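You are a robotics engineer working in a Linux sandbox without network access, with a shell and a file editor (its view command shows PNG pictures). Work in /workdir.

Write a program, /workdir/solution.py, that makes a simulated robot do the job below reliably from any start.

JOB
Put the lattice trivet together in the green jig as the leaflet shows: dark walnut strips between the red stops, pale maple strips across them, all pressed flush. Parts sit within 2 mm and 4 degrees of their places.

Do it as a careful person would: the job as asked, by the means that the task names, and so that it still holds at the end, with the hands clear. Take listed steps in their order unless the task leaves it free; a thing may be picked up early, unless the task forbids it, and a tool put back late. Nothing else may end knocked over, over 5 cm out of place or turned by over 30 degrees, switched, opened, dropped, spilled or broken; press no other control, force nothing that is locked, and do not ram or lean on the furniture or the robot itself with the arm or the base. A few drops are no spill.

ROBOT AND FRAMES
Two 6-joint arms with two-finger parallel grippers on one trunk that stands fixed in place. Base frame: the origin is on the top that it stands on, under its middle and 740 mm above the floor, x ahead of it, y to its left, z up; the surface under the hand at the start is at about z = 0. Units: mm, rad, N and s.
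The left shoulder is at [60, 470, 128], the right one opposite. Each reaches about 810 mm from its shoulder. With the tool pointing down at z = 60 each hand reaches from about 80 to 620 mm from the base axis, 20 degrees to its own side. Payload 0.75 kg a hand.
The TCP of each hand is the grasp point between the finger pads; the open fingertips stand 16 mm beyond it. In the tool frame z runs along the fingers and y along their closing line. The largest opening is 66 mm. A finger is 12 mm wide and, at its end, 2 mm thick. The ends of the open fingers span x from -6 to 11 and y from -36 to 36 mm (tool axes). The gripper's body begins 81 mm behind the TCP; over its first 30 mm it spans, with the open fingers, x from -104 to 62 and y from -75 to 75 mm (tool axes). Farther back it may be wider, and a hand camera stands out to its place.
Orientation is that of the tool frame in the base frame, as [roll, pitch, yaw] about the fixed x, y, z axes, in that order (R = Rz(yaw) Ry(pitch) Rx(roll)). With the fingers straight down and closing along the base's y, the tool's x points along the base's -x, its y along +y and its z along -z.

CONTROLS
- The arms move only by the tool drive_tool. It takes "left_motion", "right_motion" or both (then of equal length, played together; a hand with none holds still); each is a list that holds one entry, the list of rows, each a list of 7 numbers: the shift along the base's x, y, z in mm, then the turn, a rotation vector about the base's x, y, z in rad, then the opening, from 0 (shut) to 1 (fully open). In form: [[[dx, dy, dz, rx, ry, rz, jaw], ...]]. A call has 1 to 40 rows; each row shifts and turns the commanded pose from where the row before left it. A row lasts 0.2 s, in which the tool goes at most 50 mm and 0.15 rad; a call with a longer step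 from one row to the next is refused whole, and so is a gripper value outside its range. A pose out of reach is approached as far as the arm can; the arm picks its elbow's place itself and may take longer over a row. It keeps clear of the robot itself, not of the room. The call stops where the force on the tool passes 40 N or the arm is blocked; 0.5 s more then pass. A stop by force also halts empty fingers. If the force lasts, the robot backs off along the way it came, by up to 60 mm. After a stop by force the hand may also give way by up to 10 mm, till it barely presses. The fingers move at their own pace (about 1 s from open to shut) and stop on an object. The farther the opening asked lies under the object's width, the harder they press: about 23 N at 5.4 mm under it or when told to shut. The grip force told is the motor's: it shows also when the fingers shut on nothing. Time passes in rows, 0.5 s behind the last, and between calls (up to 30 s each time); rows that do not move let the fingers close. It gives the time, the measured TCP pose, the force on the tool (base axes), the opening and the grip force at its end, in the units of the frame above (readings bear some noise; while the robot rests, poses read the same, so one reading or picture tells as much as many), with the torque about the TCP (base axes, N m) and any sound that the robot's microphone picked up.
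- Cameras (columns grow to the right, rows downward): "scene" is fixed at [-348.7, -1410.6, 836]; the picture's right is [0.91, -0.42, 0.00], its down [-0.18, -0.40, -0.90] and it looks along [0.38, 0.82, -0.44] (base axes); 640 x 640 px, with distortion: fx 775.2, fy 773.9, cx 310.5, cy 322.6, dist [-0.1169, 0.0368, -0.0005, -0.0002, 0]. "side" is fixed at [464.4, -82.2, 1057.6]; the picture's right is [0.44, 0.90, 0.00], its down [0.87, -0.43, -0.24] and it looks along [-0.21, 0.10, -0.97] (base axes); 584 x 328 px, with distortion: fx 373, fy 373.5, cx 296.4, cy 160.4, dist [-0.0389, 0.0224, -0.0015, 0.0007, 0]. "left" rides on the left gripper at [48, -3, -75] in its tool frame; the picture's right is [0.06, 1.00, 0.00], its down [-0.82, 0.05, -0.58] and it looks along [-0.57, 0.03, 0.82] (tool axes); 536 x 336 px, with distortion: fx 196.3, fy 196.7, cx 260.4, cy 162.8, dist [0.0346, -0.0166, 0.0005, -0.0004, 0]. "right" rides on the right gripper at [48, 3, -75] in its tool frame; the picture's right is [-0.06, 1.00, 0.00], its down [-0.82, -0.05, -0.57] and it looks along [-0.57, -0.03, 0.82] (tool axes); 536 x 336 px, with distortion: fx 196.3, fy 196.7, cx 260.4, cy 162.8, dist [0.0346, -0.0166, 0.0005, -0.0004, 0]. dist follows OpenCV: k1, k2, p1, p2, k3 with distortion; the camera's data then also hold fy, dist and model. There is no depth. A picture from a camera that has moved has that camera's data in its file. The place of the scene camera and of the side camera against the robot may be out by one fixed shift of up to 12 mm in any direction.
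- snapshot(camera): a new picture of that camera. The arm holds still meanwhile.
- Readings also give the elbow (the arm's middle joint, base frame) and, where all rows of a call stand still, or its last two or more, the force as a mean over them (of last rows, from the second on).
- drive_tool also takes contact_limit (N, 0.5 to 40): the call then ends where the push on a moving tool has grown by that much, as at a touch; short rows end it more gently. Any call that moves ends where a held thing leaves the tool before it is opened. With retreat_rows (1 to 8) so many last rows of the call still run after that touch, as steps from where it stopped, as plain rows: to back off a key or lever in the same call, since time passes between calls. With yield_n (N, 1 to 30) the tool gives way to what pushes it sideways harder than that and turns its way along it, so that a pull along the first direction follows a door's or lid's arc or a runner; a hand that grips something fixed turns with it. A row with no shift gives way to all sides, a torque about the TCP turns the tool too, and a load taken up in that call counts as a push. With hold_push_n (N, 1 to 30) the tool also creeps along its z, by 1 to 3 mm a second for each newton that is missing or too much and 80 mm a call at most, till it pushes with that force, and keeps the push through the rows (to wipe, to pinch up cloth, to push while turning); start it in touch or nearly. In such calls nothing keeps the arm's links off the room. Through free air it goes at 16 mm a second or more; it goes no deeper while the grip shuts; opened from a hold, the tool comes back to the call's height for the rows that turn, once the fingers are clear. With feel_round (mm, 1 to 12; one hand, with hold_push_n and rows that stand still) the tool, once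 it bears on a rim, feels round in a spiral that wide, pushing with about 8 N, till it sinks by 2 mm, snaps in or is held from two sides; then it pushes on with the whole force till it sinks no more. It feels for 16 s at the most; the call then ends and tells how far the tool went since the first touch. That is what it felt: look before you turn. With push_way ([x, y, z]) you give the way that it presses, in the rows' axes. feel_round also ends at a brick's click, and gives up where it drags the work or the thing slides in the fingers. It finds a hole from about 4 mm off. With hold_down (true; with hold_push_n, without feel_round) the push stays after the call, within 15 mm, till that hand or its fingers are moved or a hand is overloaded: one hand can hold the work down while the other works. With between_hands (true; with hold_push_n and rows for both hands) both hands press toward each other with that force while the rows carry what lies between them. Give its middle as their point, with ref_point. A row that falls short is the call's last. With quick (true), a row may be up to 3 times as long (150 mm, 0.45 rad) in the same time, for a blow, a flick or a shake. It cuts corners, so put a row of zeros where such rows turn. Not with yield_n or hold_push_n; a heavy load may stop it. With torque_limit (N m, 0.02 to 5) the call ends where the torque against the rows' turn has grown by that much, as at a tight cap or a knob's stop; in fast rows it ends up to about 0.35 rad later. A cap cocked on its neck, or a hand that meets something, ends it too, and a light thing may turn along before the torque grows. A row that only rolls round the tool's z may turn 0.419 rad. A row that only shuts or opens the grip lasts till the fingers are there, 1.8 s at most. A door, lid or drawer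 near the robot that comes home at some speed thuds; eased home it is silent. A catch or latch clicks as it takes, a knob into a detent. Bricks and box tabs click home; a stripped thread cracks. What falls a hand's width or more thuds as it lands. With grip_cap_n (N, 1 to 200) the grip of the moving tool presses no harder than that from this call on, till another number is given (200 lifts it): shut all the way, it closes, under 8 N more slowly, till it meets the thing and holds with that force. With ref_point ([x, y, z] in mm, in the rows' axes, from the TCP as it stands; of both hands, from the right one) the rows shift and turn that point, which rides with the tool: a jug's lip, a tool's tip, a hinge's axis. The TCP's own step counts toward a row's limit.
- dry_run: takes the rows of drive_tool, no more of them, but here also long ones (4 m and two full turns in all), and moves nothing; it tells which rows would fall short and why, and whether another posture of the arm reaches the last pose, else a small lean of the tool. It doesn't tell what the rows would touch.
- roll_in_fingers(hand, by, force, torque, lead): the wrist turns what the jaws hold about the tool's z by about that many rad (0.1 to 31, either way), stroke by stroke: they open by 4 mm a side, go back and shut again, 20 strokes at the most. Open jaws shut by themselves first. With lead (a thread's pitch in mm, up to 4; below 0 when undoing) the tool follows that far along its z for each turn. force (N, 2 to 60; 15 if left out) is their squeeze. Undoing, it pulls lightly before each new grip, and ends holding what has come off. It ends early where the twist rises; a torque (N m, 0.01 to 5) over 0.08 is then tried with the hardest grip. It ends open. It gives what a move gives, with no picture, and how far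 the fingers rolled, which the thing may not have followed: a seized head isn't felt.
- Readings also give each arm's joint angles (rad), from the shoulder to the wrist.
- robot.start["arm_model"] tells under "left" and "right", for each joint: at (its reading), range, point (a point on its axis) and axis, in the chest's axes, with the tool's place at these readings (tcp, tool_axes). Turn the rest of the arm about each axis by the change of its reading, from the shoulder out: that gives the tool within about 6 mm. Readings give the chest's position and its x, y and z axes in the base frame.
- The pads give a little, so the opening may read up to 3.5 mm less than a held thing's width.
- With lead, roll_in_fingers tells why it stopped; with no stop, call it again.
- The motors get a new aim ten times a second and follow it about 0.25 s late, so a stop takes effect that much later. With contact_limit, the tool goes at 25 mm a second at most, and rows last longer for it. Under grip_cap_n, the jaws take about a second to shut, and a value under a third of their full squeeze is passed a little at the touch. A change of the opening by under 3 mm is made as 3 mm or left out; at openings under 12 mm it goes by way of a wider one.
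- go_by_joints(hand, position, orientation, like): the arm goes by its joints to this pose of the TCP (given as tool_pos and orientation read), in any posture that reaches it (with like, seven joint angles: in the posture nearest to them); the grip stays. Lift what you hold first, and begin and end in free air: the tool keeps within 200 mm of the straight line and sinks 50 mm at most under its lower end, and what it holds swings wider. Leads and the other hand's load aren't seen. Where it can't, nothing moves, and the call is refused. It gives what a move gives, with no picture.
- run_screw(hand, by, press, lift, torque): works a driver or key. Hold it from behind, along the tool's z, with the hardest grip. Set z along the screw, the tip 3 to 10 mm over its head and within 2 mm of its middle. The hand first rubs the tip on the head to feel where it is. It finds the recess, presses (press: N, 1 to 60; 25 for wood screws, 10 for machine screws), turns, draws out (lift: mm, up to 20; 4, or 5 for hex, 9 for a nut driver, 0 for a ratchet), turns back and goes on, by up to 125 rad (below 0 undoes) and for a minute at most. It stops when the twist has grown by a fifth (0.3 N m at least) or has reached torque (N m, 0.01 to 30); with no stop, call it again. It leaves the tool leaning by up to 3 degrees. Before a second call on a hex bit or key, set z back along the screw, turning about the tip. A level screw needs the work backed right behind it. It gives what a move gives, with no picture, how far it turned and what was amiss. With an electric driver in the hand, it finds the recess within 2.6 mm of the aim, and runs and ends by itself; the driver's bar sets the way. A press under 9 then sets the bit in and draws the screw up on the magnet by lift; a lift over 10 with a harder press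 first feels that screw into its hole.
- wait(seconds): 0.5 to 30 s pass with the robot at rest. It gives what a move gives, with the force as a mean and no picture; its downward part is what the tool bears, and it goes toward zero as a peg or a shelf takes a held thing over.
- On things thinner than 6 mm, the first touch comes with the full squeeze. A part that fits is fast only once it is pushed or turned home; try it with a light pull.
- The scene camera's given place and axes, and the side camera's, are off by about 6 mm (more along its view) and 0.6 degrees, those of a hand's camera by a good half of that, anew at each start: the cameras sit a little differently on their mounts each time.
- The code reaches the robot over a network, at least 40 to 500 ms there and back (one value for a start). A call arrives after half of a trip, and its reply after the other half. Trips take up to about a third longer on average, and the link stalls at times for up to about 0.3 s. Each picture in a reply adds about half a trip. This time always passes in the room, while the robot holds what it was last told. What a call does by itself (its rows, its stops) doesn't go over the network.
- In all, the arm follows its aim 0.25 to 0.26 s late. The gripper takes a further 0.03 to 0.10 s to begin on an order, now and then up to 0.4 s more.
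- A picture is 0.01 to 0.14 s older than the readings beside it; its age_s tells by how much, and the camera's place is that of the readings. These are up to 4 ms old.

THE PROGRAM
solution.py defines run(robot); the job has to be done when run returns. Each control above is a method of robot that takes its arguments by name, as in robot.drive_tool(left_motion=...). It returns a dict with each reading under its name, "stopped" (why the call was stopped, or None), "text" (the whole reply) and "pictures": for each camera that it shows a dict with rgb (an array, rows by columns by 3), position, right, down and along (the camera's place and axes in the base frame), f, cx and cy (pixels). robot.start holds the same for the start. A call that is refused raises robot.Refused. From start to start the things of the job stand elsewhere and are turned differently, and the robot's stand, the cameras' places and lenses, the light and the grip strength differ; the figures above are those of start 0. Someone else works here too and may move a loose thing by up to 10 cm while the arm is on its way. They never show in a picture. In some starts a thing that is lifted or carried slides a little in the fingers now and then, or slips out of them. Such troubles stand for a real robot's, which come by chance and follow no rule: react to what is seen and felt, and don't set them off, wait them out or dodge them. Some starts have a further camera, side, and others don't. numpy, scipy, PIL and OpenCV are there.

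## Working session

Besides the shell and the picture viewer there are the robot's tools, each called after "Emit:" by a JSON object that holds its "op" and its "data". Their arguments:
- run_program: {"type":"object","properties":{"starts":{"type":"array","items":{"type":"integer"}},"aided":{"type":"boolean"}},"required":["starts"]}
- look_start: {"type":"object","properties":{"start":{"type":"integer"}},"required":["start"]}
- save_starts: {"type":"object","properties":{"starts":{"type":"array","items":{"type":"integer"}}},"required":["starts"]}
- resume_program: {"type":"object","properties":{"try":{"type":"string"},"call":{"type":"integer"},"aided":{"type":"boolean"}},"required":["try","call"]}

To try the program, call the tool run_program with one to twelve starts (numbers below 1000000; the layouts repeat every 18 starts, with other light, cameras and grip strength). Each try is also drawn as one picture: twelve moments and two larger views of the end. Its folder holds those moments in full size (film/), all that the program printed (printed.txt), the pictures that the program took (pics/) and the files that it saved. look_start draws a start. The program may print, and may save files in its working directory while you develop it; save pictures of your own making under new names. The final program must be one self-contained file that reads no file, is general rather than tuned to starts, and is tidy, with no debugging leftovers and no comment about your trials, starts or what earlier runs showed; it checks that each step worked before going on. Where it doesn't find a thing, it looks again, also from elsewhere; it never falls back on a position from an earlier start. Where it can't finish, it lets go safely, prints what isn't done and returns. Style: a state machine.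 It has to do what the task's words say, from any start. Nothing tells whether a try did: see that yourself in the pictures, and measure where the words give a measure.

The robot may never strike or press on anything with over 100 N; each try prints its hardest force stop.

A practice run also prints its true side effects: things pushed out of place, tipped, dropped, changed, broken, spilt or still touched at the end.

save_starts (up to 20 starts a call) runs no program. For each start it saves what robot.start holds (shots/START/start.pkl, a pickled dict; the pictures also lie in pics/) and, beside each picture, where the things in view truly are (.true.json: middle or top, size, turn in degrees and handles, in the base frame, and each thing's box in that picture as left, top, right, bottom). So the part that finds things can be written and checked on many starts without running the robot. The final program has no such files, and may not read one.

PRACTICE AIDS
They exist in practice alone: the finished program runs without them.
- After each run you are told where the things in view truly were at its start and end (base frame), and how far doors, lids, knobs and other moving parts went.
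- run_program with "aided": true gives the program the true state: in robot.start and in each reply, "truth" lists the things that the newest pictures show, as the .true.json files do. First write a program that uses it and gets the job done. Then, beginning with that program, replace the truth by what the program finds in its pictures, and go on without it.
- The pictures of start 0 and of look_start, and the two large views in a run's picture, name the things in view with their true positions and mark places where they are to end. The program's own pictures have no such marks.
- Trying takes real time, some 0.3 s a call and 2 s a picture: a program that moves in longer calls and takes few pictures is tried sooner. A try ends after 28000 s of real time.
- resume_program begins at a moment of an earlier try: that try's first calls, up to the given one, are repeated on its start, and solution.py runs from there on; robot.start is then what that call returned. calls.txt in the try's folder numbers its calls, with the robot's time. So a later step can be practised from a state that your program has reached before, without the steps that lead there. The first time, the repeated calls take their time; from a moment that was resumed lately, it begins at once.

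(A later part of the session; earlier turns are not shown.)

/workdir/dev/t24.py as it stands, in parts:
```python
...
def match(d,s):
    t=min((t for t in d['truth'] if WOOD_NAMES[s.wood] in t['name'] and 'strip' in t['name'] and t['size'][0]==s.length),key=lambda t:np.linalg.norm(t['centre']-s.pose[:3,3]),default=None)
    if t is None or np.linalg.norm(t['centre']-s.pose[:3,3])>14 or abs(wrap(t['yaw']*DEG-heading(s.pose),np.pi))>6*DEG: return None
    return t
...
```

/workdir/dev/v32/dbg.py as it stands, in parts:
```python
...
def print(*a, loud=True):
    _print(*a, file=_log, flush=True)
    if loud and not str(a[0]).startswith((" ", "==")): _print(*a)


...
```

```bash
cd /workdir; sed -n 185,530p runs/033_start311/log.txt | cut -c1-210 | grep -v -E "^\s+hover" | head -260
```

```text
      look 43 left [(363, 0.97), (67, 0.91), (101, 0.95), (49, 0.96), (110, 0.9)] err [ 0.7  1.3 -0.2  0.3 -0.3  0.1]
       slot3-2 walnut 124.0 [296.   29.9  19.5] 89.6 sup 0.95 105 roll 0 like 1.0 [0, 0] truth 124.0 [287.0, 30.0, 21.0] -90.0 tilt 0 [12.0, 30.0]
   check short walnut strip in row -2 [ 0.1 -0.3 -0.8  0.1 -0.6 -2.1]
== PLAN t=272.4 pic=43
   move left 8.2 short walnut strip in row +2 [443.5 434.1   8.5] 10.0 [463.6  29.   21. ] -90.3 [-23.8   0.   13.5] roll 0 way [[62.0, 405.0], [54.0, 405.0], [54.0, 198.0], [84.0, 198.0], [84.0, 0.0]]
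== GRIP t=272.4 pic=43
      look 44 left [] err [0. 0. 0. 0. 0. 0.]
       grip walnut 124.0 [443.4 436.6   8.9] 9.9 sup 0.97 126 roll 0 like 0.86 [1, 1] truth 124.0 [433.0, 434.0, 9.0] 10.0 tilt 0 [0.0, 18.0]
   grip [443.4 436.6   8.9] [ 46.6   9.9 -73.1   0.4   0.4  -0.4]
      look 45 left [] err [0. 0. 0. 0. 0. 0.]
       grip walnut 124.0 [443.1 436.1   8.6] 9.6 sup 0.97 115 roll 0 like 0.86 [1, 1] truth 124.0 [433.0, 434.0, 9.0] 10.0 tilt 0 [0.0, 18.0]
   grip [443.1 436.1   8.6] [  8.1   0.  -20.1  -0.4  -0.5   0.1]
   width 13.3 [ 0.1  0.   0.4  0.   0.  -0.2]
== CARRY t=283.9 pic=45
      look 46 left [(175, 0.99)] err [ 1.  -2.5  1.5  0.1 -0.   0.2]
       held walnut 124.0 [465.9 225.4  69.4] -90.6 sup 1.0 96 roll 0 like 0.0 [1, 1] truth 124.0 [456.0, 228.0, 70.0] -90.0 tilt 1 [61.0, 80.0]
   inhand [ 0.  -0.2  1.8  0.2 -0.1  0.4]
== SEAT t=296.2 pic=46
      look 47 left [(102, 1.0), (39, 0.82), (36, 0.94)] err [ 1.  -1.   1.4  0.2  0.2 -0.1]
       held walnut 124.0 [465.1  23.6  38. ] -90.2 sup 0.93 96 roll 0 like 0.0 [1, 1] truth 124.0 [457.0, 25.0, 39.0] -90.0 tilt 3 [26.0, 51.0]
   inhand [ 0.9  0.1  1.2 -0.3  2.9  0. ]
   level 0 [0.2 0.1 1.7 0.2 0.  2.3] F [ 2.3 -0.4  2.7]
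   pushed [-0.1  0.3 -0.7 -0.1 -0.4 -0.3] F [ 2.3 -2.5  4.4]
      look 48 left [(76, 1.0), (27, 1.0)] err [ 1.  -0.4  2.3  0.1  0.1  0. ]
       held walnut 124.0 [462.6  29.   22.2] -90.5 sup 0.85 73 roll 1 like 0.0 [0, 1] truth 124.0 [455.0, 30.0, 22.0] -90.0 tilt 1 [13.0, 31.0]
   inhand [-0.5 -0.1 -0.5  0.  -0.9  0.1]
   down 3 [-0.  -0.7 -0.2 -0.1 -1.2  2.6] F [ 2.3 -2.5  4.4]
== PRESS t=317.2 pic=48
      look 49 left [(209, 0.98), (57, 0.93), (59, 0.85), (44, 1.0), (17, 0.94), (59, 0.9)] err [ 1.  -1.1  1.7  0.2  0.2 -0.1]
   over [ 1.6 -0.9  2.4]
   pressed [-0.2 -0.7  0.4] F [-7.3  6.5  6.6]
   pressed [-0.2 -0.7  0.3] F [-0.4  1.4 10.8]
== CHECK t=328.4 pic=49
      look 50 left [(436, 0.96), (190, 0.78), (99, 0.94), (111, 0.97), (24, 0.9), (29, 1.0)] err [ 0.7 -0.1  0.8  0.2  0.   0. ]
       slot3-1 walnut 208.0 [337.8  29.6  21.2] 89.6 sup 0.98 99 roll 1 like 0.96 [1, 0] truth 208.0 [329.0, 30.0, 21.0] 90.0 tilt 0 [12.0, 30.0]
   check long walnut strip in row -1 [-0.   0.  -0.  -0.  -0.6  0.3]
       slot3-2 walnut 124.0 [295.7  29.9  19.9] 89.8 sup 1.0 25 roll 0 like 0.0 [0, 0] truth 124.0 [287.0, 30.0, 21.0] -90.0 tilt 0 [12.0, 30.0]
       slot3-2 walnut 124.0 [296.7  30.3  21.6] 90.0 sup 1.0 22 roll 1 like 0.0 [0, 0] truth 124.0 [287.0, 30.0, 21.0] -90.0 tilt 0 [12.0, 30.0]
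   check short walnut strip in row -2 None
       slot3+1 walnut 208.0 [421.5  29.2  20.7] 89.7 sup 0.98 109 roll 0 like 0.93 [1, 0] truth 208.0 [413.0, 30.0, 21.0] -90.0 tilt 0 [12.0, 30.0]
   check long walnut strip in row +1 [ 0.1  0.1  0.   0.1 -0.  -0.7]
       slot3+0 walnut 208.0 [379.5  29.4  20.8] 89.8 sup 0.8 190 roll 0 like 0.94 [1, 0] truth 208.0 [371.0, 30.0, 21.0] -90.0 tilt 0 [12.0, 30.0]
   check long walnut strip in row +0 [ 0.1 -0.1 -0.4  0.1  0.2 -0. ]
       slot3+2 walnut 124.0 [463.2  28.9  20.6] 89.7 sup 1.0 31 roll 0 like 0.0 [1, 0] truth 124.0 [455.0, 30.0, 21.0] -90.0 tilt 0 [12.0, 30.0]
       slot3+2 walnut 124.0 [463.   29.   20.8] 89.8 sup 1.0 31 roll 0 like 0.0 [1, 0] truth 124.0 [455.0, 30.0, 21.0] -90.0 tilt 0 [12.0, 30.0]
   check short walnut strip in row +2 None
== PLAN t=330.6 pic=50
== CHECK t=330.6 pic=50
      look 51 left [(356, 0.97), (70, 0.95), (109, 0.93), (49, 0.96), (110, 0.89), (34, 0.91)] err [ 0.3  1.1 -0.1  0.3 -0.3  0.1]
       slot3+2 walnut 124.0 [463.4  28.9  21. ] 89.8 sup 0.97 32 roll 0 like 0.67 [0, 0] truth 124.0 [455.0, 30.0, 21.0] -90.0 tilt 0 [12.0, 30.0]
   check short walnut strip in row +2 [-0.1  0.1 -0.2 -0.1  0.3  0.2]
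       slot3-2 walnut 124.0 [296.   29.9  19.5] 89.7 sup 0.97 105 roll 0 like 0.95 [0, 0] truth 124.0 [287.0, 30.0, 21.0] -90.0 tilt 0 [12.0, 30.0]
   check short walnut strip in row -2 [ 0.1 -0.4 -0.6  0.1 -0.4 -2.3]
== PLAN t=332.8 pic=51
   move right 1.8 long maple strip in row -1 [ 375.5 -133.8    6.6] -0.1 [379.4 -12.6  21. ] -0.3 [-62.9   0.   13.8] roll 0 way [[-3.0, -163.0], [-0.0, -136.0], [-0.0, -42.0]]
== GRIP t=338.2 pic=51
      look 52 right [(257, 0.99), (45, 0.93)] err [ 0.5 -0.3 -1.2 -0.2 -0.5 -0.5]
       grip maple 208.0 [ 374.7 -134.2    8.9] -0.4 sup 1.0 176 roll 0 like 0.94 [1, 1] truth 208.0 [367.0, -134.0, 9.0] 0.0 tilt 0 [0.0, 18.0]
   grip [ 374.7 -134.2    8.9] [ 33.5   4.4 -66.2   1.2  -0.3   0.4]
      look 53 right [(76, 0.85), (19, 0.58)] err [-0.9 -0.5 -1.2  0.2  0.4 -0.5]
       grip maple 208.0 [ 372.9 -133.8    6. ] -0.2 sup 1.0 176 roll 0 like 0.9 [1, 1] truth 208.0 [367.0, -134.0, 9.0] 0.0 tilt 0 [0.0, 18.0]
   grip [ 372.9 -133.8    6. ] [  0.1  -0.6 -25.7  -0.   -0.9   0.1]
      look 54 right [(70, 0.94), (17, 1.0)] err [ 1.8 -0.3 -1.   0.2  0.5 -0.5]
       grip maple 208.0 [ 375.6 -133.7    5.5] -0.2 sup 1.0 176 roll 0 like 0.93 [1, 1] truth 208.0 [367.0, -134.0, 9.0] 0.0 tilt 0 [0.0, 18.0]
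   grip [ 375.6 -133.7    5.5] [  3.3  -0.8 -22.7   0.2  -0.2   0.3]
   width 13.3 [ 0.4  1.4  1.   0.4 -0.   0.1]
== CARRY t=348.1 pic=54
      look 55 right [(142, 0.98), (81, 0.86), (46, 0.93)] err [ 0.3 -0.8 -0.5 -0.2 -0.3 -0.4]
       held maple 208.0 [ 381.2 -106.2   70.7] 0.2 sup 0.77 161 roll -1 like 0.0 [1, 0] truth 208.0 [368.0, -105.0, 74.0] 0.0 tilt 0 [65.0, 83.0]
   inhand [-4.5 -0.1  2.2  0.2 -0.4 -0.7]
   move right 8.5 None [ 381.2 -106.2   70.7] 0.2 [ 378.8 -135.6    9. ] -0.3 [-67.6   0.8  14.7] roll 0 way [[2.0, -136.0], [-0.0, -165.0]]
The strip has shifted in the fingers.
== CARRY t=351.5 pic=55
== SET_ASIDE t=354.8 pic=55
== PLAN t=362.9 pic=55
== CHECK t=362.9 pic=55
      look 56 right [(444, 0.95), (121, 0.84), (110, 0.94), (94, 0.98), (19, 1.0), (24, 1.0)] err [ 0.  -0.   0.8  0.2  0.3 -0.1]
       slot3-1 walnut 208.0 [337.5  29.2  20.6] 89.6 sup 0.98 110 roll 0 like 0.84 [0, 1] truth 208.0 [329.0, 30.0, 21.0] 90.0 tilt 0 [12.0, 30.0]
   check long walnut strip in row -1 [-0.4  0.3 -1.5 -0.4 -0.2  0.7]
       slot3-2 walnut 124.0 [296.2  29.9  20.6] 89.9 sup 1.0 18 roll 0 like 0.0 [0, 1] truth 124.0 [287.0, 30.0, 21.0] -90.0 tilt 0 [12.0, 30.0]
       slot3-2 walnut 124.0 [296.3  30.3  19.9] 89.2 sup 1.0 19 roll 0 like 0.0 [0, 1] truth 124.0 [287.0, 30.0, 21.0] -90.0 tilt 0 [12.0, 30.0]
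   check short walnut strip in row -2 None
       slot3+1 walnut 208.0 [421.5  29.   21.1] 89.7 sup 0.98 95 roll 0 like 0.79 [0, 1] truth 208.0 [413.0, 30.0, 21.0] -90.0 tilt 0 [12.0, 30.0]
   check long walnut strip in row +1 [-0.2  0.  -0.  -0.2  0.1  0.2]
       slot3+0 walnut 208.0 [379.6  28.1  21.3] 89.8 sup 0.95 118 roll -1 like 0.84 [0, 1] truth 208.0 [371.0, 30.0, 21.0] -90.0 tilt 0 [12.0, 30.0]
   check long walnut strip in row +0 [-1.3 -0.2 -0.2 -1.3  0.1  0.9]
       slot3+2 walnut 124.0 [463.3  29.   20.1] 89.7 sup 1.0 24 roll 0 like 0.0 [0, 1] truth 124.0 [455.0, 30.0, 21.0] -90.0 tilt 0 [12.0, 30.0]
       slot3+2 walnut 124.0 [463.7  29.3  19.5] 90.0 sup 0.96 24 roll 0 like 0.0 [0, 1] truth 124.0 [455.0, 30.0, 21.0] -90.0 tilt 0 [12.0, 30.0]
   check short walnut strip in row +2 None
== PLAN t=368.6 pic=56
== CHECK t=368.6 pic=56
      look 57 right [(341, 0.97), (71, 0.95), (103, 0.92), (46, 0.96), (70, 0.83), (23, 1.0)] err [ 0.3 -0.6  0.1  0.1  0.1 -0.2]
       slot3+2 walnut 124.0 [463.3  29.1  21.1] 89.7 sup 1.0 24 roll 0 like 0.69 [0, 0] truth 124.0 [455.0, 30.0, 21.0] -90.0 tilt 0 [12.0, 30.0]
       slot3+2 walnut 124.0 [463.4  29.1  21.1] 89.6 sup 1.0 24 roll -1 like 0.7 [0, 0] truth 124.0 [455.0, 30.0, 21.0] -90.0 tilt 0 [12.0, 30.0]
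   check short walnut strip in row +2 None
       slot3-2 walnut 124.0 [296.1  29.6  20.3] 89.7 sup 0.89 75 roll 0 like 0.98 [0, 1] truth 124.0 [287.0, 30.0, 21.0] -90.0 tilt 0 [12.0, 30.0]
   check short walnut strip in row -2 [-0.2 -0.6 -1.3 -0.2 -0.5 -0.2]
== PLAN t=370.9 pic=57
== CHECK t=370.9 pic=57
      look 58 right [(526, 0.98), (89, 0.95), (46, 0.97), (110, 0.9), (67, 0.98)] err [ 0.3  0.3  1.   0.3  0.5 -0.1]
       slot3+2 walnut 124.0 [463.1  29.   20.6] 89.6 sup 1.0 66 roll -1 like 0.72 [0, 1] truth 124.0 [455.0, 30.0, 21.0] -90.0 tilt 0 [12.0, 30.0]
   check short walnut strip in row +2 [ 0.   0.6 -0.2  0.   0.2 -0.7]
== PLAN t=373.3 pic=58
   move right 1.8 long maple strip in row -1 [ 378.8 -135.6    9. ] -0.3 [379.4 -12.6  21. ] -0.3 [-62.9   0.   13.8] roll 0 way [[-0.0, -165.0], [-0.0, -136.0], [-0.0, -42.0]]
== GRIP t=373.3 pic=58
      look 59 right [(261, 0.97), (36, 1.0), (52, 0.85)] err [-0.  -0.6 -1.4 -0.  -0.5 -0.4]
       grip maple 208.0 [ 374.7 -134.5    8.6] -0.6 sup 1.0 176 roll 0 like 0.94 [1, 1] truth 208.0 [367.0, -134.0, 9.0] 0.0 tilt 0 [0.0, 18.0]
   grip [ 374.7 -134.5    8.6] [ 28.7   0.2 -77.2  -0.2   1.4   0. ]
      look 60 right [(63, 0.95), (17, 1.0)] err [ 1.8 -0.5 -1.1  0.2  0.5 -0.6]
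       grip maple 208.0 [ 375.4 -134.3    5.6] -0.6 sup 1.0 176 roll 0 like 0.93 [1, 1] truth 208.0 [367.0, -134.0, 9.0] 0.0 tilt 0 [0.0, 18.0]
   grip [ 375.4 -134.3    5.6] [  5.8   1.3 -23.8   0.2  -1.4   0.2]
   width 13.3 [-0.4 -2.6 -0.3 -0.5  0.1  0. ]
== CARRY t=384.2 pic=60
      look 61 right [(146, 0.98), (80, 0.85), (46, 0.95)] err [ 0.3 -0.5 -0.3 -0.2 -0.3 -0.4]
       held maple 208.0 [ 382.1 -106.8   69.4] -0.6 sup 0.78 163 roll -1 like 0.0 [1, 1] truth 208.0 [370.0, -106.0, 72.0] 0.0 tilt 0 [63.0, 82.0]
   inhand [-3.3 -0.9  1.8  0.5  0.3  0.3]
== SEAT t=390.0 pic=61
      look 62 right [(148, 0.97), (62, 0.95), (51, 0.96)] err [ 0.4 -1.   0.2 -0.3 -0.1 -0.4]
       held maple 208.0 [389.5 -13.6  51.4] -0.4 sup 0.93 162 roll 1 like 0.0 [1, 1] truth 208.0 [377.0, -12.0, 54.0] 0.0 tilt 1 [44.0, 64.0]
   inhand [ 0.1  0.1 -0.1 -0.5  0.1  0.1]
   level 14 [ 0.5  0.5 15.8  0.5  2.  16.6] F [-0.2 -1.2  4.1]
   level 5 [ 4.5  1.  14.1  4.4  1.9 17.4] F [ 2.1 -0.3 12.5]
   pushed [ 2.4 -1.1  7.5  2.4 -1.4  8. ] F [-1.  -1.6  4.4]
      look 63 right [(100, 0.99), (56, 0.27)] err [ 1.4 -1.3 -0.2 -0.4 -0.1 -0.3]
       held maple 208.0 [382.2 -13.4  31.1] 0.1 sup 0.94 144 roll 0 like 0.0 [1, 1] truth 208.0 [370.0, -12.0, 33.0] 0.0 tilt 2 [20.0, 47.0]
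   inhand [ 0.3  0.4 -3.2 -0.1 -2.6 -0.4]
   down 4 [ 3.  -1.4  5.3  2.8 -0.2 14.8] F [-1.  -1.6  4.4]
      look 64 right [(134, 0.96), (47, 0.96), (52, 0.27)] err [ 0.9 -1.1 -0.1 -0.2 -0.1 -0.2]
       held maple 208.0 [382.2 -11.5  51.3] -0.0 sup 0.99 161 roll 0 like 0.0 [1, 1] truth 208.0 [373.0, -11.0, 53.0] 0.0 tilt 1 [44.0, 63.0]
   inhand [ 3.2  0.  -1.3 -0.3 -0.3 -0. ]
   level 14 [ 0.4  0.6 15.1  0.4  0.1 16.1] F [1.7 4.2 7.5]
   level 5 [ 0.5  1.1 14.7  0.5  0.6 15.9] F [-2.4 -2.4 15.6]
   pushed [ 0.3  0.4 12.2  0.3  0.  13.3] F [2.1 3.2 6.4]
      look 65 right [(110, 0.98), (52, 0.2)] err [ 1.5 -0.9 -0.  -0.3 -0.1 -0.2]
       held maple 208.0 [380.7 -12.2  31.4] -0.3 sup 0.91 123 roll 0 like 0.0 [1, 1] truth 208.0 [372.0, -12.0, 30.0] -1.0 tilt 5 [12.0, 49.0]
   inhand [ 0.2  0.1  2.  -0.   2.1 -0. ]
   down 4 [ 1.4  0.6 13.9  1.3  0.4  7. ] F [2.1 3.2 6.4]
      look 66 right [(139, 0.96), (58, 0.95), (52, 0.28)] err [ 1.1 -0.9  0.  -0.3 -0.  -0.2]
       held maple 208.0 [385.9 -11.5  45.4] 0.1 sup 0.96 160 roll 0 like 0.0 [1, 1] truth 208.0 [377.0, -10.0, 48.0] 0.0 tilt 4 [31.0, 64.0]
   inhand [ 0.6  0.   4.  -0.4  2.9 -0.1]
   level 14 [-0.1  0.6 14.7 -0.1  1.4 14.7] F [0.4 1.2 5.4]
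   level 5 [ 0.8  2.  13.1  0.8  2.1 14.9] F [-0.5 -1.1 11.6]
   pushed [ 1.   2.  13.1  1.   2.2 15.1] F [0.9 1.  9.9]
      look 67 right [(108, 0.98), (55, 0.17)] err [ 1.4 -1.2 -0.2 -0.4 -0.2 -0.3]
       held maple 208.0 [381.  -10.9  31.9] -0.4 sup 0.96 120 roll 0 like 0.0 [1, 1] truth 208.0 [372.0, -10.0, 34.0] 0.0 tilt 3 [20.0, 48.0]
   inhand [ 0.5  0.1  2.5 -0.   2.4  0. ]
   down 4 [ 1.7  1.9 14.2  1.6  1.6  7.6] F [0.9 1.  9.9]
      look 68 right [(134, 0.98), (65, 0.97), (51, 0.22)] err [ 1.4 -1.  -0.5 -0.3 -0.1 -0.4]
       held maple 208.0 [384.9 -13.6  48.5] -0.4 sup 0.97 147 roll 0 like 0.0 [1, 1] truth 208.0 [376.0, -12.0, 50.0] 0.0 tilt 1 [39.0, 62.0]
   inhand [ 0.2  0.  -0.5  0.1  0.3  0. ]
   level 14 [-0.1  1.  15.6 -0.1  1.4 15.8] F [-2.  -3.1  5. ]
   level 5 [ 0.8  1.7 14.7  0.7  2.5 16.7] F [-0.3 -0.3 14.7]
   pushed [ 0.3  1.4 13.6  0.3  1.5 14.8] F [-1.2 -3.   8.7]
      look 69 right [(106, 0.98), (57, 0.27)] err [ 1.3 -1.7 -0.4 -0.3 -0.1 -0.4]
       held maple 208.0 [380.2 -12.2  32.3] -0.8 sup 0.97 121 roll 1 like 0.0 [1, 1] truth 208.0 [371.0, -11.0, 34.0] -1.0 tilt 3 [20.0, 48.0]
   inhand [ 0.5 -0.5  2.5  0.1  2.3  0.5]
   down 4 [ 0.9  1.4 14.9  0.8 -0.5  7.8] F [-1.2 -3.   8.7]
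      look 70 right [(128, 0.97), (69, 0.99), (52, 0.28)] err [ 1.4 -1.4 -0.3 -0.4 -0.1 -0.4]
       held maple 208.0 [384.2 -11.2  48.7] -0.0 sup 0.98 159 roll 1 like 0.0 [1, 1] truth 208.0 [375.0, -10.0, 51.0] 0.0 tilt 1 [40.0, 61.0]
   inhand [ 0.2 -0.1 -0.2 -0.5  0.1  0.3]
   level 14 [ 0.7  1.1 15.7  0.7  1.1 16.5] F [-0.4 -2.8  3.4]
   level 5 [ 1.9  2.3 13.6  1.8  2.5 16.5] F [ 0.5  0.9 13. ]
   pushed [ 2.   2.5 13.7  1.9  2.7 16.6] F [-1.8 -2.8  8.5]
      look 71 right [(101, 0.98), (56, 0.18)] err [ 1.3 -1.8 -0.5 -0.4 -0.3 -0.3]
       held maple 208.0 [381.6  -9.8  32.6] 0.1 sup 0.97 122 roll 0 like 0.0 [1, 1] truth 208.0 [373.0, -9.0, 34.0] 0.0 tilt 3 [20.0, 48.0]
   inhand [ 0.9  0.3  3.  -0.1  2.9 -0.2]
   down 4 [ 2.3  2.1 15.3  2.2  3.5  7.8] F [-1.8 -2.8  8.5]
      look 72 right [(127, 0.98), (75, 0.96), (51, 0.18)] err [ 1.1 -1.6 -0.7 -0.4 -0.2 -0.4]
       held maple 208.0 [384.9 -12.3  48. ] -0.3 sup 0.98 149 roll 0 like 0.0 [1, 1] truth 208.0 [376.0, -11.0, 50.0] 0.0 tilt 1 [39.0, 60.0]
   inhand [ 0.   0.1 -0.1 -0.1 -0.1 -0.1]
   level 14 [ 0.4 -0.6 12.8  0.4  0.1 13.3] F [0.6 0.6 2.6]
   level 5 [ 0.8 -0.5  6.   0.8 -0.2  6.8] F [-1.9 -3.5  6.1]
   pushed [ 0.8 -0.6  4.9  0.8 -0.5  5.3] F [ 0.7  0.7 11.7]
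   pushed [ 0.7 -0.7  4.8  0.7 -0.6  5.2] F [-2.1 -3.8 11.7]
   pushed [ 0.6 -0.7  4.7  0.6 -0.8  5. ] F [ 0.3  0.2 17.7]
      look 73 right [(85, 0.91), (58, 0.17)] err [ 0.6 -1.8 -0.4 -0.5 -0.4 -0.2]
       held maple 208.0 [379.8 -12.9  24.7] 0.1 sup 0.97 92 roll -1 like 0.0 [1, 1] truth 208.0 [372.0, -12.0, 25.0] 0.0 tilt 3 [12.0, 39.0]
   inhand [ 0.3  0.2  1.1 -0.1  1.3 -0.2]
   down 4 [ 0.5 -0.9  5.8  0.4  0.4  1.7] F [ 0.3  0.2 17.7]
   move right 9.6 None [380.8 -13.6  46.4] -0.1 [ 378.8 -135.6    9. ] -0.3 [-65.3   0.7  13. ] roll 0 way [[1.0, -43.0], [1.0, -136.0], [-0.0, -165.0]]
The long maple strip in row -1 does not go in.
== CARRY t=456.8 pic=73
== SET_ASIDE t=462.4 pic=73
== PLAN t=470.4 pic=73
== CHECK t=470.4 pic=73
      look 74 right [(439, 0.95), (121, 0.86), (108, 0.93), (98, 0.96), (19, 0.24), (25, 1.0)] err [ 0.  -0.   0.8  0.2  0.2 -0.1]
       slot3-1 walnut 208.0 [337.7  28.9  21.5] 89.7 sup 0.97 109 roll 0 like 0.93 [0, 1] truth 208.0 [329.0, 30.0, 21.0] 90.0 tilt 0 [12.0, 30.0]
   check long walnut strip in row -1 [-0.7 -0.1  0.2 -0.7 -0.3  0.9]
       slot3-2 walnut 124.0 [295.3  29.6  19.9] 89.6 sup 0.36 15 roll 0 like 0.0 [0, 0] truth 124.0 [279.0, 30.0, 21.0] -87.0 tilt 0 [12.0, 30.0]
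       slot3-2 walnut 124.0 [290.1  30.2  21.4] 90.7 sup 0.9 21 roll 1 like 0.0 [0, 0] truth 124.0 [279.0, 30.0, 21.0] -87.0 tilt 0 [12.0, 30.0]
   check short walnut strip in row -2 None
       slot3+1 walnut 208.0 [421.4  28.9  21.3] 89.6 sup 0.95 98 roll 0 like 0.78 [0, 1] truth 208.0 [413.0, 30.0, 21.0] -90.0 tilt 0 [12.0, 30.0]
   check long walnut strip in row +1 [-0.2  0.3  0.3 -0.2 -0.   0.3]
       slot3+0 walnut 208.0 [379.6  28.5  21.2] 89.7 sup 0.92 121 roll -1 like 0.84 [0, 1] truth 208.0 [371.0, 30.0, 21.0] -90.0 tilt 0 [12.0, 30.0]
   check long walnut strip in row +0 [-0.8  0.1 -0.3 -0.8 -0.2  0.7]
       slot3+2 walnut 124.0 [463.2  29.1  21.1] 89.8 sup 1.0 27 roll 0 like 0.0 [0, 1] truth 124.0 [455.0, 30.0, 21.0] -89.0 tilt 0 [12.0, 30.0]
       slot3+2 walnut 124.0 [463.8  29.6  20.2] 90.2 sup 1.0 27 roll 0 like 0.0 [0, 1] truth 124.0 [455.0, 30.0, 21.0] -89.0 tilt 0 [12.0, 30.0]
   check short walnut strip in row +2 None
== PLAN t=476.3 pic=74
== CHECK t=476.3 pic=74
      look 75 right [(338, 0.97), (68, 0.99), (99, 0.94), (45, 0.94), (70, 0.61), (20, 0.9)] err [ 0.9 -0.5  0.2  0.1  0.2 -0.2]
       slot3+2 walnut 124.0 [463.2  29.1  21.2] 89.7 sup 0.95 20 roll 0 like 0.0 [0, 0] truth 124.0 [455.0, 30.0, 21.0] -89.0 tilt 0 [12.0, 30.0]
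       slot3+2 walnut 124.0 [462.9  29.2  21.4] 90.3 sup 0.95 20 roll 0 like 0.0 [0, 0] truth 124.0 [455.0, 30.0, 21.0] -89.0 tilt 0 [12.0, 30.0]
   check short walnut strip in row +2 None
       slot3-2 walnut 124.0 [295.4  29.7  20.2] 90.0 sup 0.62 74 roll -1 like 0.35 [0, 0] truth 124.0 [279.0, 30.0, 21.0] -87.0 tilt 0 [12.0, 30.0]
       slot3-2 walnut 124.0 [295.5  29.2  21.1] 89.9 sup 0.43 109 roll -2 like 0.38 [0, 0] truth 124.0 [279.0, 30.0, 21.0] -87.0 tilt 0 [12.0, 30.0]
   check short walnut strip in row -2 None
      look 76 left [(429, 0.98), (69, 0.98), (76, 0.9), (92, 0.97), (63, 0.46), (71, 1.0)] err [ 0.5 -0.2  0.1  0.   0.2 -0. ]
       slot3+2 walnut 124.0 [464.   29.2  20.6] 89.9 sup 1.0 72 roll 0 like 0.78 [1, 1] truth 124.0 [455.0, 30.0, 21.0] -89.0 tilt 0 [12.0, 30.0]
   check short walnut strip in row +2 [ 0.2 -0.6  0.   0.2 -0.2 -0.8]
       slot3-2 walnut 124.0 [294.8  30.   17.7] 90.3 sup 0.67 60 roll 0 like 0.99 [0, 0] truth 124.0 [279.0, 30.0, 21.0] -87.0 tilt 0 [12.0, 30.0]
       slot3-2 walnut 124.0 [294.9  30.1  17.6] 90.4 sup 0.68 62 roll 0 like 0.98 [0, 0] truth 124.0 [279.0, 30.0, 21.0] -87.0 tilt 0 [12.0, 30.0]
   check short walnut strip in row -2 None
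      look 77 left [(361, 0.98), (74, 0.95), (110, 0.93), (49, 0.92), (110, 0.35), (27, 1.0)] err [ 0.3  1.2 -0.5  0.2 -0.3  0.1]
       slot3-2 walnut 124.0 [295.2  29.9  19.2] 90.2 sup 0.45 110 roll -1 like 0.13 [1, 0] truth 124.0 [279.0, 30.0, 21.0] -87.0 tilt 0 [12.0, 30.0]
       slot3-2 walnut 124.0 [288.   29.6  19.9] 92.9 sup 0.94 80 roll 0 like 0.99 [1, 0] truth 124.0 [279.0, 30.0, 21.0] -87.0 tilt 0 [12.0, 30.0]
   check short walnut strip in row -2 [-0.1  4.2 -0.8 -0.3 10.9 -1.4]
      look 78 left [(259, 0.98), (63, 0.08)] err [ 1.6  0.7 -0.2 -0.  -0.2  0.1]
       slot3-2 walnut 124.0 [294.9  30.   20.4] 89.5 sup 0.12 63 roll 0 like 0.5 [0, 0] truth 124.0 [279.0, 30.0, 21.0] -87.0 tilt 0 [12.0, 30.0]
       slot3-2 walnut 124.0 [288.3  29.8  20.7] 92.9 sup 0.96 68 roll 0 like 0.84 [0, 1] truth 124.0 [279.0, 30.0, 21.0] -87.0 tilt 0 [12.0, 30.0]
   check short walnut strip in row -2 [ 0.1  3.8 -0.8 -0.1 10.7  0.2]
The short walnut strip in row -2 is not in its place.
== PLAN t=498.4 pic=78
   move left 1.0 short walnut strip in row -2 [288.   29.6  19.9] -87.1 [295.6  29.8  21. ] -90.3 [-18.    0.   13.5] roll 0 way [[-92.0, -0.0], [-84.0, -0.0]]
== GRIP t=498.4 pic=78
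      look 79 left [(413, 0.95), (69, 0.98), (103, 0.98), (51, 0.98), (37, 0.95)] err [ 0.1  1.4 -0.9  0.1 -0.4  0. ]
       grip walnut 124.0 [289.2  13.7  19.5] -87.1 sup 0.9 120 roll 2 like 0.68 [0, 0] truth 124.0 [279.0, 30.0, 21.0] -87.0 tilt 0 [12.0, 30.0]
   grip [289.2  13.7  19.5] [  4.7 -36.9 -79.   -0.2   0.3   0.5]
      look 80 left [(194, 0.93), (41, 0.88), (37, 0.85)] err [ 0.9  1.7 -0.1  0.  -0.3 -0. ]
       grip walnut 124.0 [288.2  30.2  20.5] -87.1 sup 1.0 103 roll 0 like 1.0 [0, 0] truth 124.0 [279.0, 30.0, 21.0] -87.0 tilt 0 [12.0, 30.0]
   grip [288.2  30.2  20.5] [ -0.2  18.2 -23.4  -0.    0.2   0.2]
      look 81 left [(215, 0.93), (47, 0.94), (44, 0.89), (20, 0.8)] err [ 0.6  1.4 -0.2  0.  -0.3  0. ]
       grip walnut 124.0 [288.1  30.   20.2] -87.2 sup 0.98 122 roll 0 like 0.98 [0, 1] truth 124.0 [279.0, 30.0, 21.0] -87.0 tilt 0 [12.0, 30.0]
   grip [288.1  30.   20.2] [ -1.2  -0.2 -22.3  -0.2  -0.1  -0.3]
   width 13.3 [-1.1  0.1  0.3 -0.1 -0.1 -0.1]
== CARRY t=511.7 pic=81
      look 82 left [(192, 0.97), (54, 0.94), (46, 0.95), (57, 0.93), (29, 1.0)] err [ 0.5  1.1 -0.4  0.3 -0.3  0. ]
       held walnut 124.0 [289.1  30.4  67.3] -87.2 sup 0.98 104 roll 0 like 0.0 [1, 1] truth 124.0 [281.0, 31.0, 68.0] -87.0 tilt 0 [59.0, 77.0]
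   inhand [ 0.8 -0.2  0.1 -0.3 -0.3  0.6]
== SEAT t=514.9 pic=82
      look 83 left [(113, 0.99), (43, 0.98), (31, 0.97)] err [ 1.   1.2  0.   0.2 -0.3  0.1]
       held walnut 124.0 [295.4  23.3  34.3] -89.7 sup 0.97 96 roll 0 like 0.0 [1, 1] truth 124.0 [287.0, 23.0, 35.0] -89.0 tilt 1 [26.0, 45.0]
   inhand [-0.   0.   0.3 -0.  -0.  -0.2]
   level 0 [ 0.2 -0.3  0.1  0.2 -0.3  0.3] F [ 0.2 -1.8  3.8]
   pushed [-0.  -0.3 -1.3 -0.  -0.4 -1.2] F [ 1.2 -1.7 10.1]
      look 84 left [(107, 0.96), (26, 0.92), (28, 0.96)] err [ 1.   1.2  0.1  0.2 -0.4  0.2]
       held walnut 124.0 [295.6  29.8  19.8] -90.0 sup 0.9 86 roll 0 like 0.0 [0, 1] truth 124.0 [287.0, 30.0, 21.0] -90.0 tilt 0 [12.0, 30.0]
   inhand [-0.1  0.  -0.   0.  -0.3 -0.2]
   down 3 [ 0.  -0.2 -1.6  0.   0.3 -0.9] F [ 1.2 -1.7 10.1]
== PRESS t=529.8 pic=84
== CHECK t=529.8 pic=84
      look 85 left [(433, 0.96), (191, 0.8), (98, 0.94), (103, 0.95), (28, 1.0), (26, 0.96)] err [ 0.3 -0.2  0.9  0.2 -0.2  0. ]
       slot3-1 walnut 208.0 [337.5  29.6  20.4] 89.7 sup 0.95 99 roll 0 like 0.99 [1, 0] truth 208.0 [329.0, 30.0, 21.0] 90.0 tilt 0 [12.0, 30.0]
   check long walnut strip in row -1 [ 0.1  0.1 -0.3  0.1 -0.  -0.8]
       slot3-2 walnut 124.0 [296.   29.7  21.2] 89.8 sup 1.0 23 roll 0 like 0.0 [0, 0] truth 124.0 [287.0, 30.0, 21.0] -90.0 tilt 0 [12.0, 30.0]
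       slot3-2 walnut 124.0 [296.3  29.6  21.4] 90.2 sup 1.0 23 roll 1 like 0.0 [0, 0] truth 124.0 [287.0, 30.0, 21.0] -90.0 tilt 0 [12.0, 30.0]
   check short walnut strip in row -2 None
       slot3+1 walnut 208.0 [421.6  29.4  20.6] 89.6 sup 0.96 103 roll 0 like 0.98 [0, 0] truth 208.0 [413.0, 30.0, 21.0] -90.0 tilt 0 [12.0, 30.0]
   check long walnut strip in row +1 [ 0.2  0.3 -0.1  0.2 -0.3 -0.7]
       slot3+0 walnut 208.0 [379.4  29.6  20.1] 89.6 sup 0.85 191 roll 0 like 0.99 [1, 0] truth 208.0 [371.0, 30.0, 21.0] -90.0 tilt 0 [12.0, 30.0]
```

```bash
cd /workdir; cat dev/p4.py
```

```text
# ---------------------------------------------------------------- the bench

WOOD_NAMES = {WALNUT: "walnut", MAPLE: "maple"}


@dataclass(frozen=True)
class Slot:
    """The place of one strip in the jig."""
    wood: int
    row: int

    @property
    def length(self):
        return LONG if abs(self.row) < 2 else SHORT

    @property
    def kind(self):
        return self.wood, self.length

    def strip(self, jig):
        offset = self.row * PITCH
        x, y, yaw = (offset, 0, np.pi / 2) if self.wood == WALNUT else (0, offset, 0)
        return Strip(self.wood, self.length, jig @ level(x, y, HEIGHT / 2, yaw), tracked=True)

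    def __str__(self):
        return f"{'long' if self.length == LONG else 'short'} {WOOD_NAMES[self.wood]} strip in row {self.row:+d}"


# The leaflet's steps, in its order.
STEPS = [[Slot(wood, row) for row in rows] for wood in (WALNUT, MAPLE) for rows in ((0, -1, 1), (-2, 2))]
KIT = {step[0].kind: len(step) for step in STEPS}

# Points on one finger in the tool frame, y counted from its pad outward, and on the gripper's rail.
FINGER_POINTS = np.array([[-2, 0, 16.5], [8, 0, 16.5], [-2, 2, 16.5], [8, 2, 16.5], [-5, 1, 7], [-5, 5, 7], [10, 5, 7],
                          [3, 10, -2], [3, 15, -13], [3, 24, -36]])
RAIL_POINTS = np.array(box_corners((-30, 0, 30), (-75, 75), (-81,)))


class Bench:
    """What is known of the jig and the strips, and the looks that tell it."""

    def __init__(self, arms):
        self.arms = arms
        self.jig = None
        self.sightings = []
        self.loose = []
        self.filled = []
        self.barred = []        # places where putting a strip down has failed

    def calibrate(self, arm, tool):
        """Adds a sighting of the tool in the jig's frame; refits all joint offsets and the jig's place."""
        for other, _, earlier in self.sightings:
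            if other is arm and np.linalg.norm(gap(tool, earlier) * (1, 1, 1, 200, 200, 200)) < 60:
                return
        self.sightings.append((arm, arm.angles, tool))
        prior = np.diag(np.r_[np.tile([1, 1.5, 1.5, 3, 3, 3], 2) * DEG, 1e3, 1e3, 10] ** -2.0)
        weight = np.array([1.2, 1.2, 1.2, 0.25 * DEG, 0.25 * DEG, 0.25 * DEG]) ** -2
        for _ in range(4):
            information = prior.copy()
            pull = -prior @ np.concatenate([a.offsets for a in self.arms] + [np.zeros(3)])
            for seen_by, angles, seen in self.sightings:
                pose, slopes = seen_by.forward(angles + seen_by.offsets)
                x, y, _ = pose[:3, 3] - self.jig[:3, 3]
                rows = np.zeros((6, 15))
                first = 6 * self.arms.index(seen_by)
                rows[:, first:first + 6] = slopes
                rows[[0, 1, 0, 1, 5], [12, 13, 14, 14, 14]] = -1, -1, y, -x, -1
                information += rows.T @ (rows * weight[:, None])
                pull += rows.T @ (weight * gap(self.jig @ seen, pose))
            change = np.linalg.solve(information, pull)
            for i, each in enumerate(self.arms):
                each.offsets = each.offsets + change[6 * i:6 * i + 6]
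            self.jig = moved(self.jig, np.r_[change[12:14], 0, 0, 0, change[14]])

    def sight_jig(self, arm, picture):
        """Searches a whole picture for the jig and calibrates by it; tells whether it was there."""
        if arm.mount is None:
            arm.mount = find_mount(picture, arm.read_mount, arm.width)
            if arm.mount is None:
                return False
            picture.hide_fingers(arm.mount, arm.width)
        seen = find_jig(picture, arm.pose @ arm.mount)
        if seen is not None:
            seen = seen if seen[0, 0] > 0 else seen @ HALF_TURN
            if self.jig is None:
                self.jig = level(*seen[:2, 3], PLATE_TOP, heading(seen))
            self.calibrate(arm, inverse(seen) @ arm.pose)
        return seen is not None

    def fixed(self):
        return [Body(JIG, self.jig)] + [slot.strip(self.jig) for slot in self.filled]

    def look(self, arm, held=None):
        """Takes a picture and, where it shows enough of the jig, corrects the arm's pose by it.

        A held strip is given at its pose in the tool frame.  Returns the picture and the camera's pose.
        """
        picture = arm.picture()
        arm.error = np.zeros(6)
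        bodies, tool = self.fixed(), arm.pose
        blockers = self.loose + ([held.at(tool @ held.pose)] if held else [])
        camera = fit(picture, tool @ arm.mount, spread(tool, 2.5, 0.7), bodies, (7, 5, 3, 2.5), blockers)
        if bodies[0].support > 0.7 and bodies[0].shown > 45:
            arm.error = gap(camera @ inverse(arm.mount), tool)
        DEBUG.look(self, arm, picture, camera, bodies, blockers)  #DBG
        return picture, arm.pose @ arm.mount

    def measure(self, picture, camera, slot):
        """The strip in a slot as a picture shows it, or None if it isn't to be seen there."""
        wanted = slot.strip(self.jig)
        others = [body for body in self.fixed() if not np.allclose(body.pose, wanted.pose) or body.shape is JIG]
        for shift, turn in (((0.3, 0.8, 2), (1, 1.5, 0.5)), ((4, 3, 3), (3, 2, 2))):
            strip = track(picture, camera, wanted.at(wanted.pose, spread(wanted.pose, shift, turn)), others)
            strip.likeness = likeness(picture, camera, strip, others)
            DEBUG.show(picture, camera, [strip], f"slot{slot.wood}{slot.row:+d}")  #DBG
            if strip.support > 0.72 and strip.shown > 25 and strip.likeness > 0.3:
                return strip
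        return None

    def find_again(self, arm, strip, doubt, fallen):
        """Fits a strip to a new picture, near where it was seen; a fallen one, if need be, on any side."""
        picture, camera = self.look(arm)
        others = self.fixed() + self.loose
        pose = strip.pose if fallen else level(*strip.pose[:2, 3], HEIGHT / 2, heading(strip.pose))
        cov = spread(strip.bed(), (doubt, doubt, 4 if fallen else 2.5), (5, 3, 2) if fallen else (0.5, 0.8, 2))
        fitted = refit(picture, camera, strip.at(pose, cov), others)
        if fallen and not (fitted.is_borne_out() and fitted.support > 0.88):
            rival = examine(picture, camera, strip, others)
            fitted = rival if rival.merit() > fitted.merit() + 0.15 else fitted
        DEBUG.show(picture, camera, [fitted], "grip")  #DBG
        return fitted

    def open_slots(self):
        """The empty slots of the first step that isn't finished."""
        empty = ([slot for slot in step if slot not in self.filled] for step in STEPS)
        return next((slots for slots in empty if slots), [])

    def lacks(self, kind, sure=True):
        """Whether not every strip of a kind is accounted for; with sure, by a fit that leaves no doubt."""
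        loose = [strip for strip in self.loose if strip.is_sure() or not sure]
        return sum(each.kind == kind for each in loose + self.filled) < KIT[kind]

    def is_on_jig(self, strip):
        return abs(apply(inverse(self.jig), strip.line())[:, :2]).max(1).min() < PLATE_HALF

    def is_contradicted(self, picture, camera, strip):
        """Whether a picture shows that a loose strip doesn't lie as it is thought to."""
        others = [body for body in self.fixed() + self.loose if body is not strip]
        _, shown = picture.plan_view(camera, strip.line()[None])
        if shown.mean() < 0.7:
            return False
        fitted = refit(picture, camera, strip.at(strip.pose, spread(strip.bed(), 5, (2, 1.5, 2))), others)
        plain = shown.all() and np.linalg.norm(gap(strip.pose, camera)[:3]) < 450
        return fitted.shown > 60 and (fitted.support < (0.72 if plain else 0.45) or plain and fitted.likeness < 0.3)

    def is_mistaken(self, strip):
        """Whether a find is a part of the leaflet, or seems to have fallen where no strip is ever carried."""
        (x, y, _), (eye_x, eye_y, _) = apply(inverse(self.jig), [strip.pose[:3, 3], strip.seen_from[:3, 3]])
        on_leaflet = x > PLATE_HALF and abs(np.interp(PLATE_HALF, (eye_x, x), (eye_y, y))) < 230
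        return on_leaflet or strip.is_fallen() and np.hypot(x, y) > 530

    def spot(self, picture, camera, fallen):
        """Brings the list of loose strips up to date by a picture; looks for fallen ones too, if asked."""
        strips = [strip for strip in self.loose if not self.is_contradicted(picture, camera, strip)]
        before = list(strips)  #DBG
        self.loose, rivals = list(filter(Strip.is_sure, strips)), [strip for strip in strips if not strip.is_sure()]
        for slot in self.open_slots() if fallen else ():
            strip = self.measure(picture, camera, slot) if self.lacks(slot.kind) else None
            if strip and not coincides(camera, strip, self.loose):
                strip.seen_from = camera
                (self.loose if strip.is_sure() else rivals).append(strip)
        for wood in {wood for wood, _ in filter(self.lacks, KIT)}:
            rivals += find_strips(picture, camera, wood, self.fixed() + self.loose, fallen)
        for strip in sorted(rivals, key=Strip.merit, reverse=True):
            wanted = strip.is_sure() or self.lacks(strip.kind, sure=False)
            known = coincides(strip.seen_from, strip, self.fixed() + self.loose)
            if wanted and not known and not self.is_mistaken(strip):
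                self.loose.append(strip)
        DEBUG.show(picture, camera, [s for s in self.loose if s not in before], "spot")  #DBG

    def clashes(self, tool, opening, strip):
        """How many points of the gripper come down on something other than this strip."""
        fingers = [(FINGER_POINTS + (0, width / 2, 0)) * (1, side, 1)
                   for side in (-1, 1) for width in (WIDTH + 2, opening)]
        points, above = apply(tool, np.concatenate([*fingers, RAIL_POINTS])), tool[:3, 3] + (0, 0, 1e5)
        others = [body for body in self.fixed() + self.loose if body is not strip]
        return (sum(crosses_boxes(above, points, body, 1.0, False).sum() for body in others)
                + (apply(tool, RAIL_POINTS)[:, 2] < 7).sum())
```

```bash
cd /workdir; cat > dev/t50.py <<'E'
import glob,re,collections
stat=collections.Counter()
for f in sorted(glob.glob('runs/0[23]*/log.txt')):
    n=int(f.split('/')[1][:3])
    if n<24: continue
    lines=open(f).read().split('\n')
    tries=[];wood=None
    for i,l in enumerate(lines):
        if l.startswith('== '):
            if tries:
                ok=l.startswith('== PRESS')
                stat[(wood,len(tries),ok)]+=1
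                if len(tries)>2: print(f,i,wood,ok,[ (t[2],t[5]) for t in tries])
            tries=[]
        m=re.match(r'\s+down (\d) \[(.*?)\]',l)
        if m:
            wood=int(m[1]);tries.append([float(x) for x in m[2].split()])
for k in sorted(stat): print(k,stat[k])
E
python dev/t50.py
```

```text
runs/024_start28/log.txt 1023 4 False [(-1.1, -0.1), (0.0, -0.1), (-0.9, -0.3), (-0.9, 0.1), (-0.8, -0.0), (-1.2, 0.1)]
runs/024_start28/log.txt 1187 4 True [(-0.4, 0.6), (-1.1, 0.6), (-1.3, 0.7), (-0.9, -0.3)]
runs/024_start28/log.txt 1345 4 True [(-0.3, 0.4), (-0.6, 0.4), (-0.8, 0.5), (0.1, -0.2)]
runs/024_start30/log.txt 325 3 True [(-0.5, -0.3), (-0.6, -0.2), (-0.7, -0.5)]
runs/025_start38/log.txt 448 4 True [(-2.6, 5.2), (-2.0, 5.1), (-0.7, 0.1)]
runs/026_start43/log.txt 368 4 False [(-1.4, 7.8), (-1.2, 7.5), (-1.8, 7.6), (-1.3, 8.2), (-0.5, 13.8)]
runs/026_start45/log.txt 536 4 False [(2.8, 3.6), (3.0, 3.7), (3.1, 4.4), (3.0, 4.4), (2.9, 4.2), (2.8, 4.2)]
runs/026_start46/log.txt 335 4 False [(-1.5, 8.6), (-1.7, 19.4), (6.1, 17.5)]
runs/026_start46/log.txt 481 4 False [(-2.1, 12.4), (-1.6, 8.0), (6.0, 16.4), (6.3, 17.5)]
runs/026_start46/log.txt 770 4 True [(7.0, 9.3), (7.2, 9.4), (-0.8, 0.3)]
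runs/026_start51/log.txt 389 4 False [(-1.6, 7.3), (-1.7, 8.8), (-1.1, 8.8), (-1.4, 10.1)]
runs/027_start107/log.txt 483 4 True [(-0.4, 8.2), (8.0, 8.9), (0.8, 0.1)]
runs/027_start108/log.txt 338 4 False [(-1.5, 9.6), (7.2, 7.8), (-2.4, 8.6), (-2.0, 6.1), (-1.4, 7.8)]
runs/027_start108/log.txt 416 4 True [(-1.8, 9.5), (-1.4, 5.3), (-0.4, 0.6)]
runs/027_start108/log.txt 569 4 True [(15.9, 15.6), (-2.0, 17.5), (6.4, 8.0), (-1.5, 5.7), (-1.0, 5.4), (-0.6, 0.0)]
runs/028_start201/log.txt 775 4 False [(9.2, 8.3), (9.7, 8.3), (9.7, 8.5), (9.5, 8.1), (9.4, 8.3), (9.5, 8.3)]
runs/028_start202/log.txt 292 3 False [(3.7, 2.6), (4.1, -1.1), (2.5, 1.5)]
runs/028_start203/log.txt 769 3 True [(10.8, -7.2), (9.0, -6.2), (11.2, -2.5), (-0.3, -0.6)]
runs/031_start209/log.txt 427 3 True [(-0.6, 2.2), (-0.3, -0.8), (1.1, 2.7)]
runs/031_start215/log.txt 463 3 False [(-0.7, -0.8), (-0.8, -0.7), (-0.8, -0.7), (-0.9, -0.7), (-0.7, -0.7), (-0.7, -0.8)]
runs/033_start308/log.txt 326 4 False [(-3.3, 5.4), (-2.9, 5.5), (-2.6, 5.5), (-2.9, 5.4), (-2.5, 5.4), (-2.7, 5.7)]
runs/033_start308/log.txt 464 4 False [(-3.4, 6.1), (-2.7, 5.2), (-2.9, 5.2), (-2.8, 5.6), (-3.3, 6.0), (-3.4, 6.3)]
runs/033_start311/log.txt 381 4 False [(5.3, 14.8), (13.9, 7.0), (14.2, 7.6), (14.9, 7.8), (15.3, 7.8), (5.8, 1.7)]
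runs/033_start311/log.txt 760 4 False [(7.9, 6.9), (8.8, 7.2), (14.7, 11.0)]
(3, 1, False) 1
(3, 1, True) 210
(3, 2, False) 1
(3, 2, True) 28
(3, 3, False) 1
(3, 3, True) 2
(3, 4, True) 1
(3, 6, False) 1
(4, 1, False) 1
(4, 1, True) 193
(4, 2, True) 23
(4, 3, False) 2
(4, 3, True) 4
(4, 4, False) 2
(4, 4, True) 2
(4, 5, False) 2
(4, 6, False) 6
(4, 6, True) 1
```

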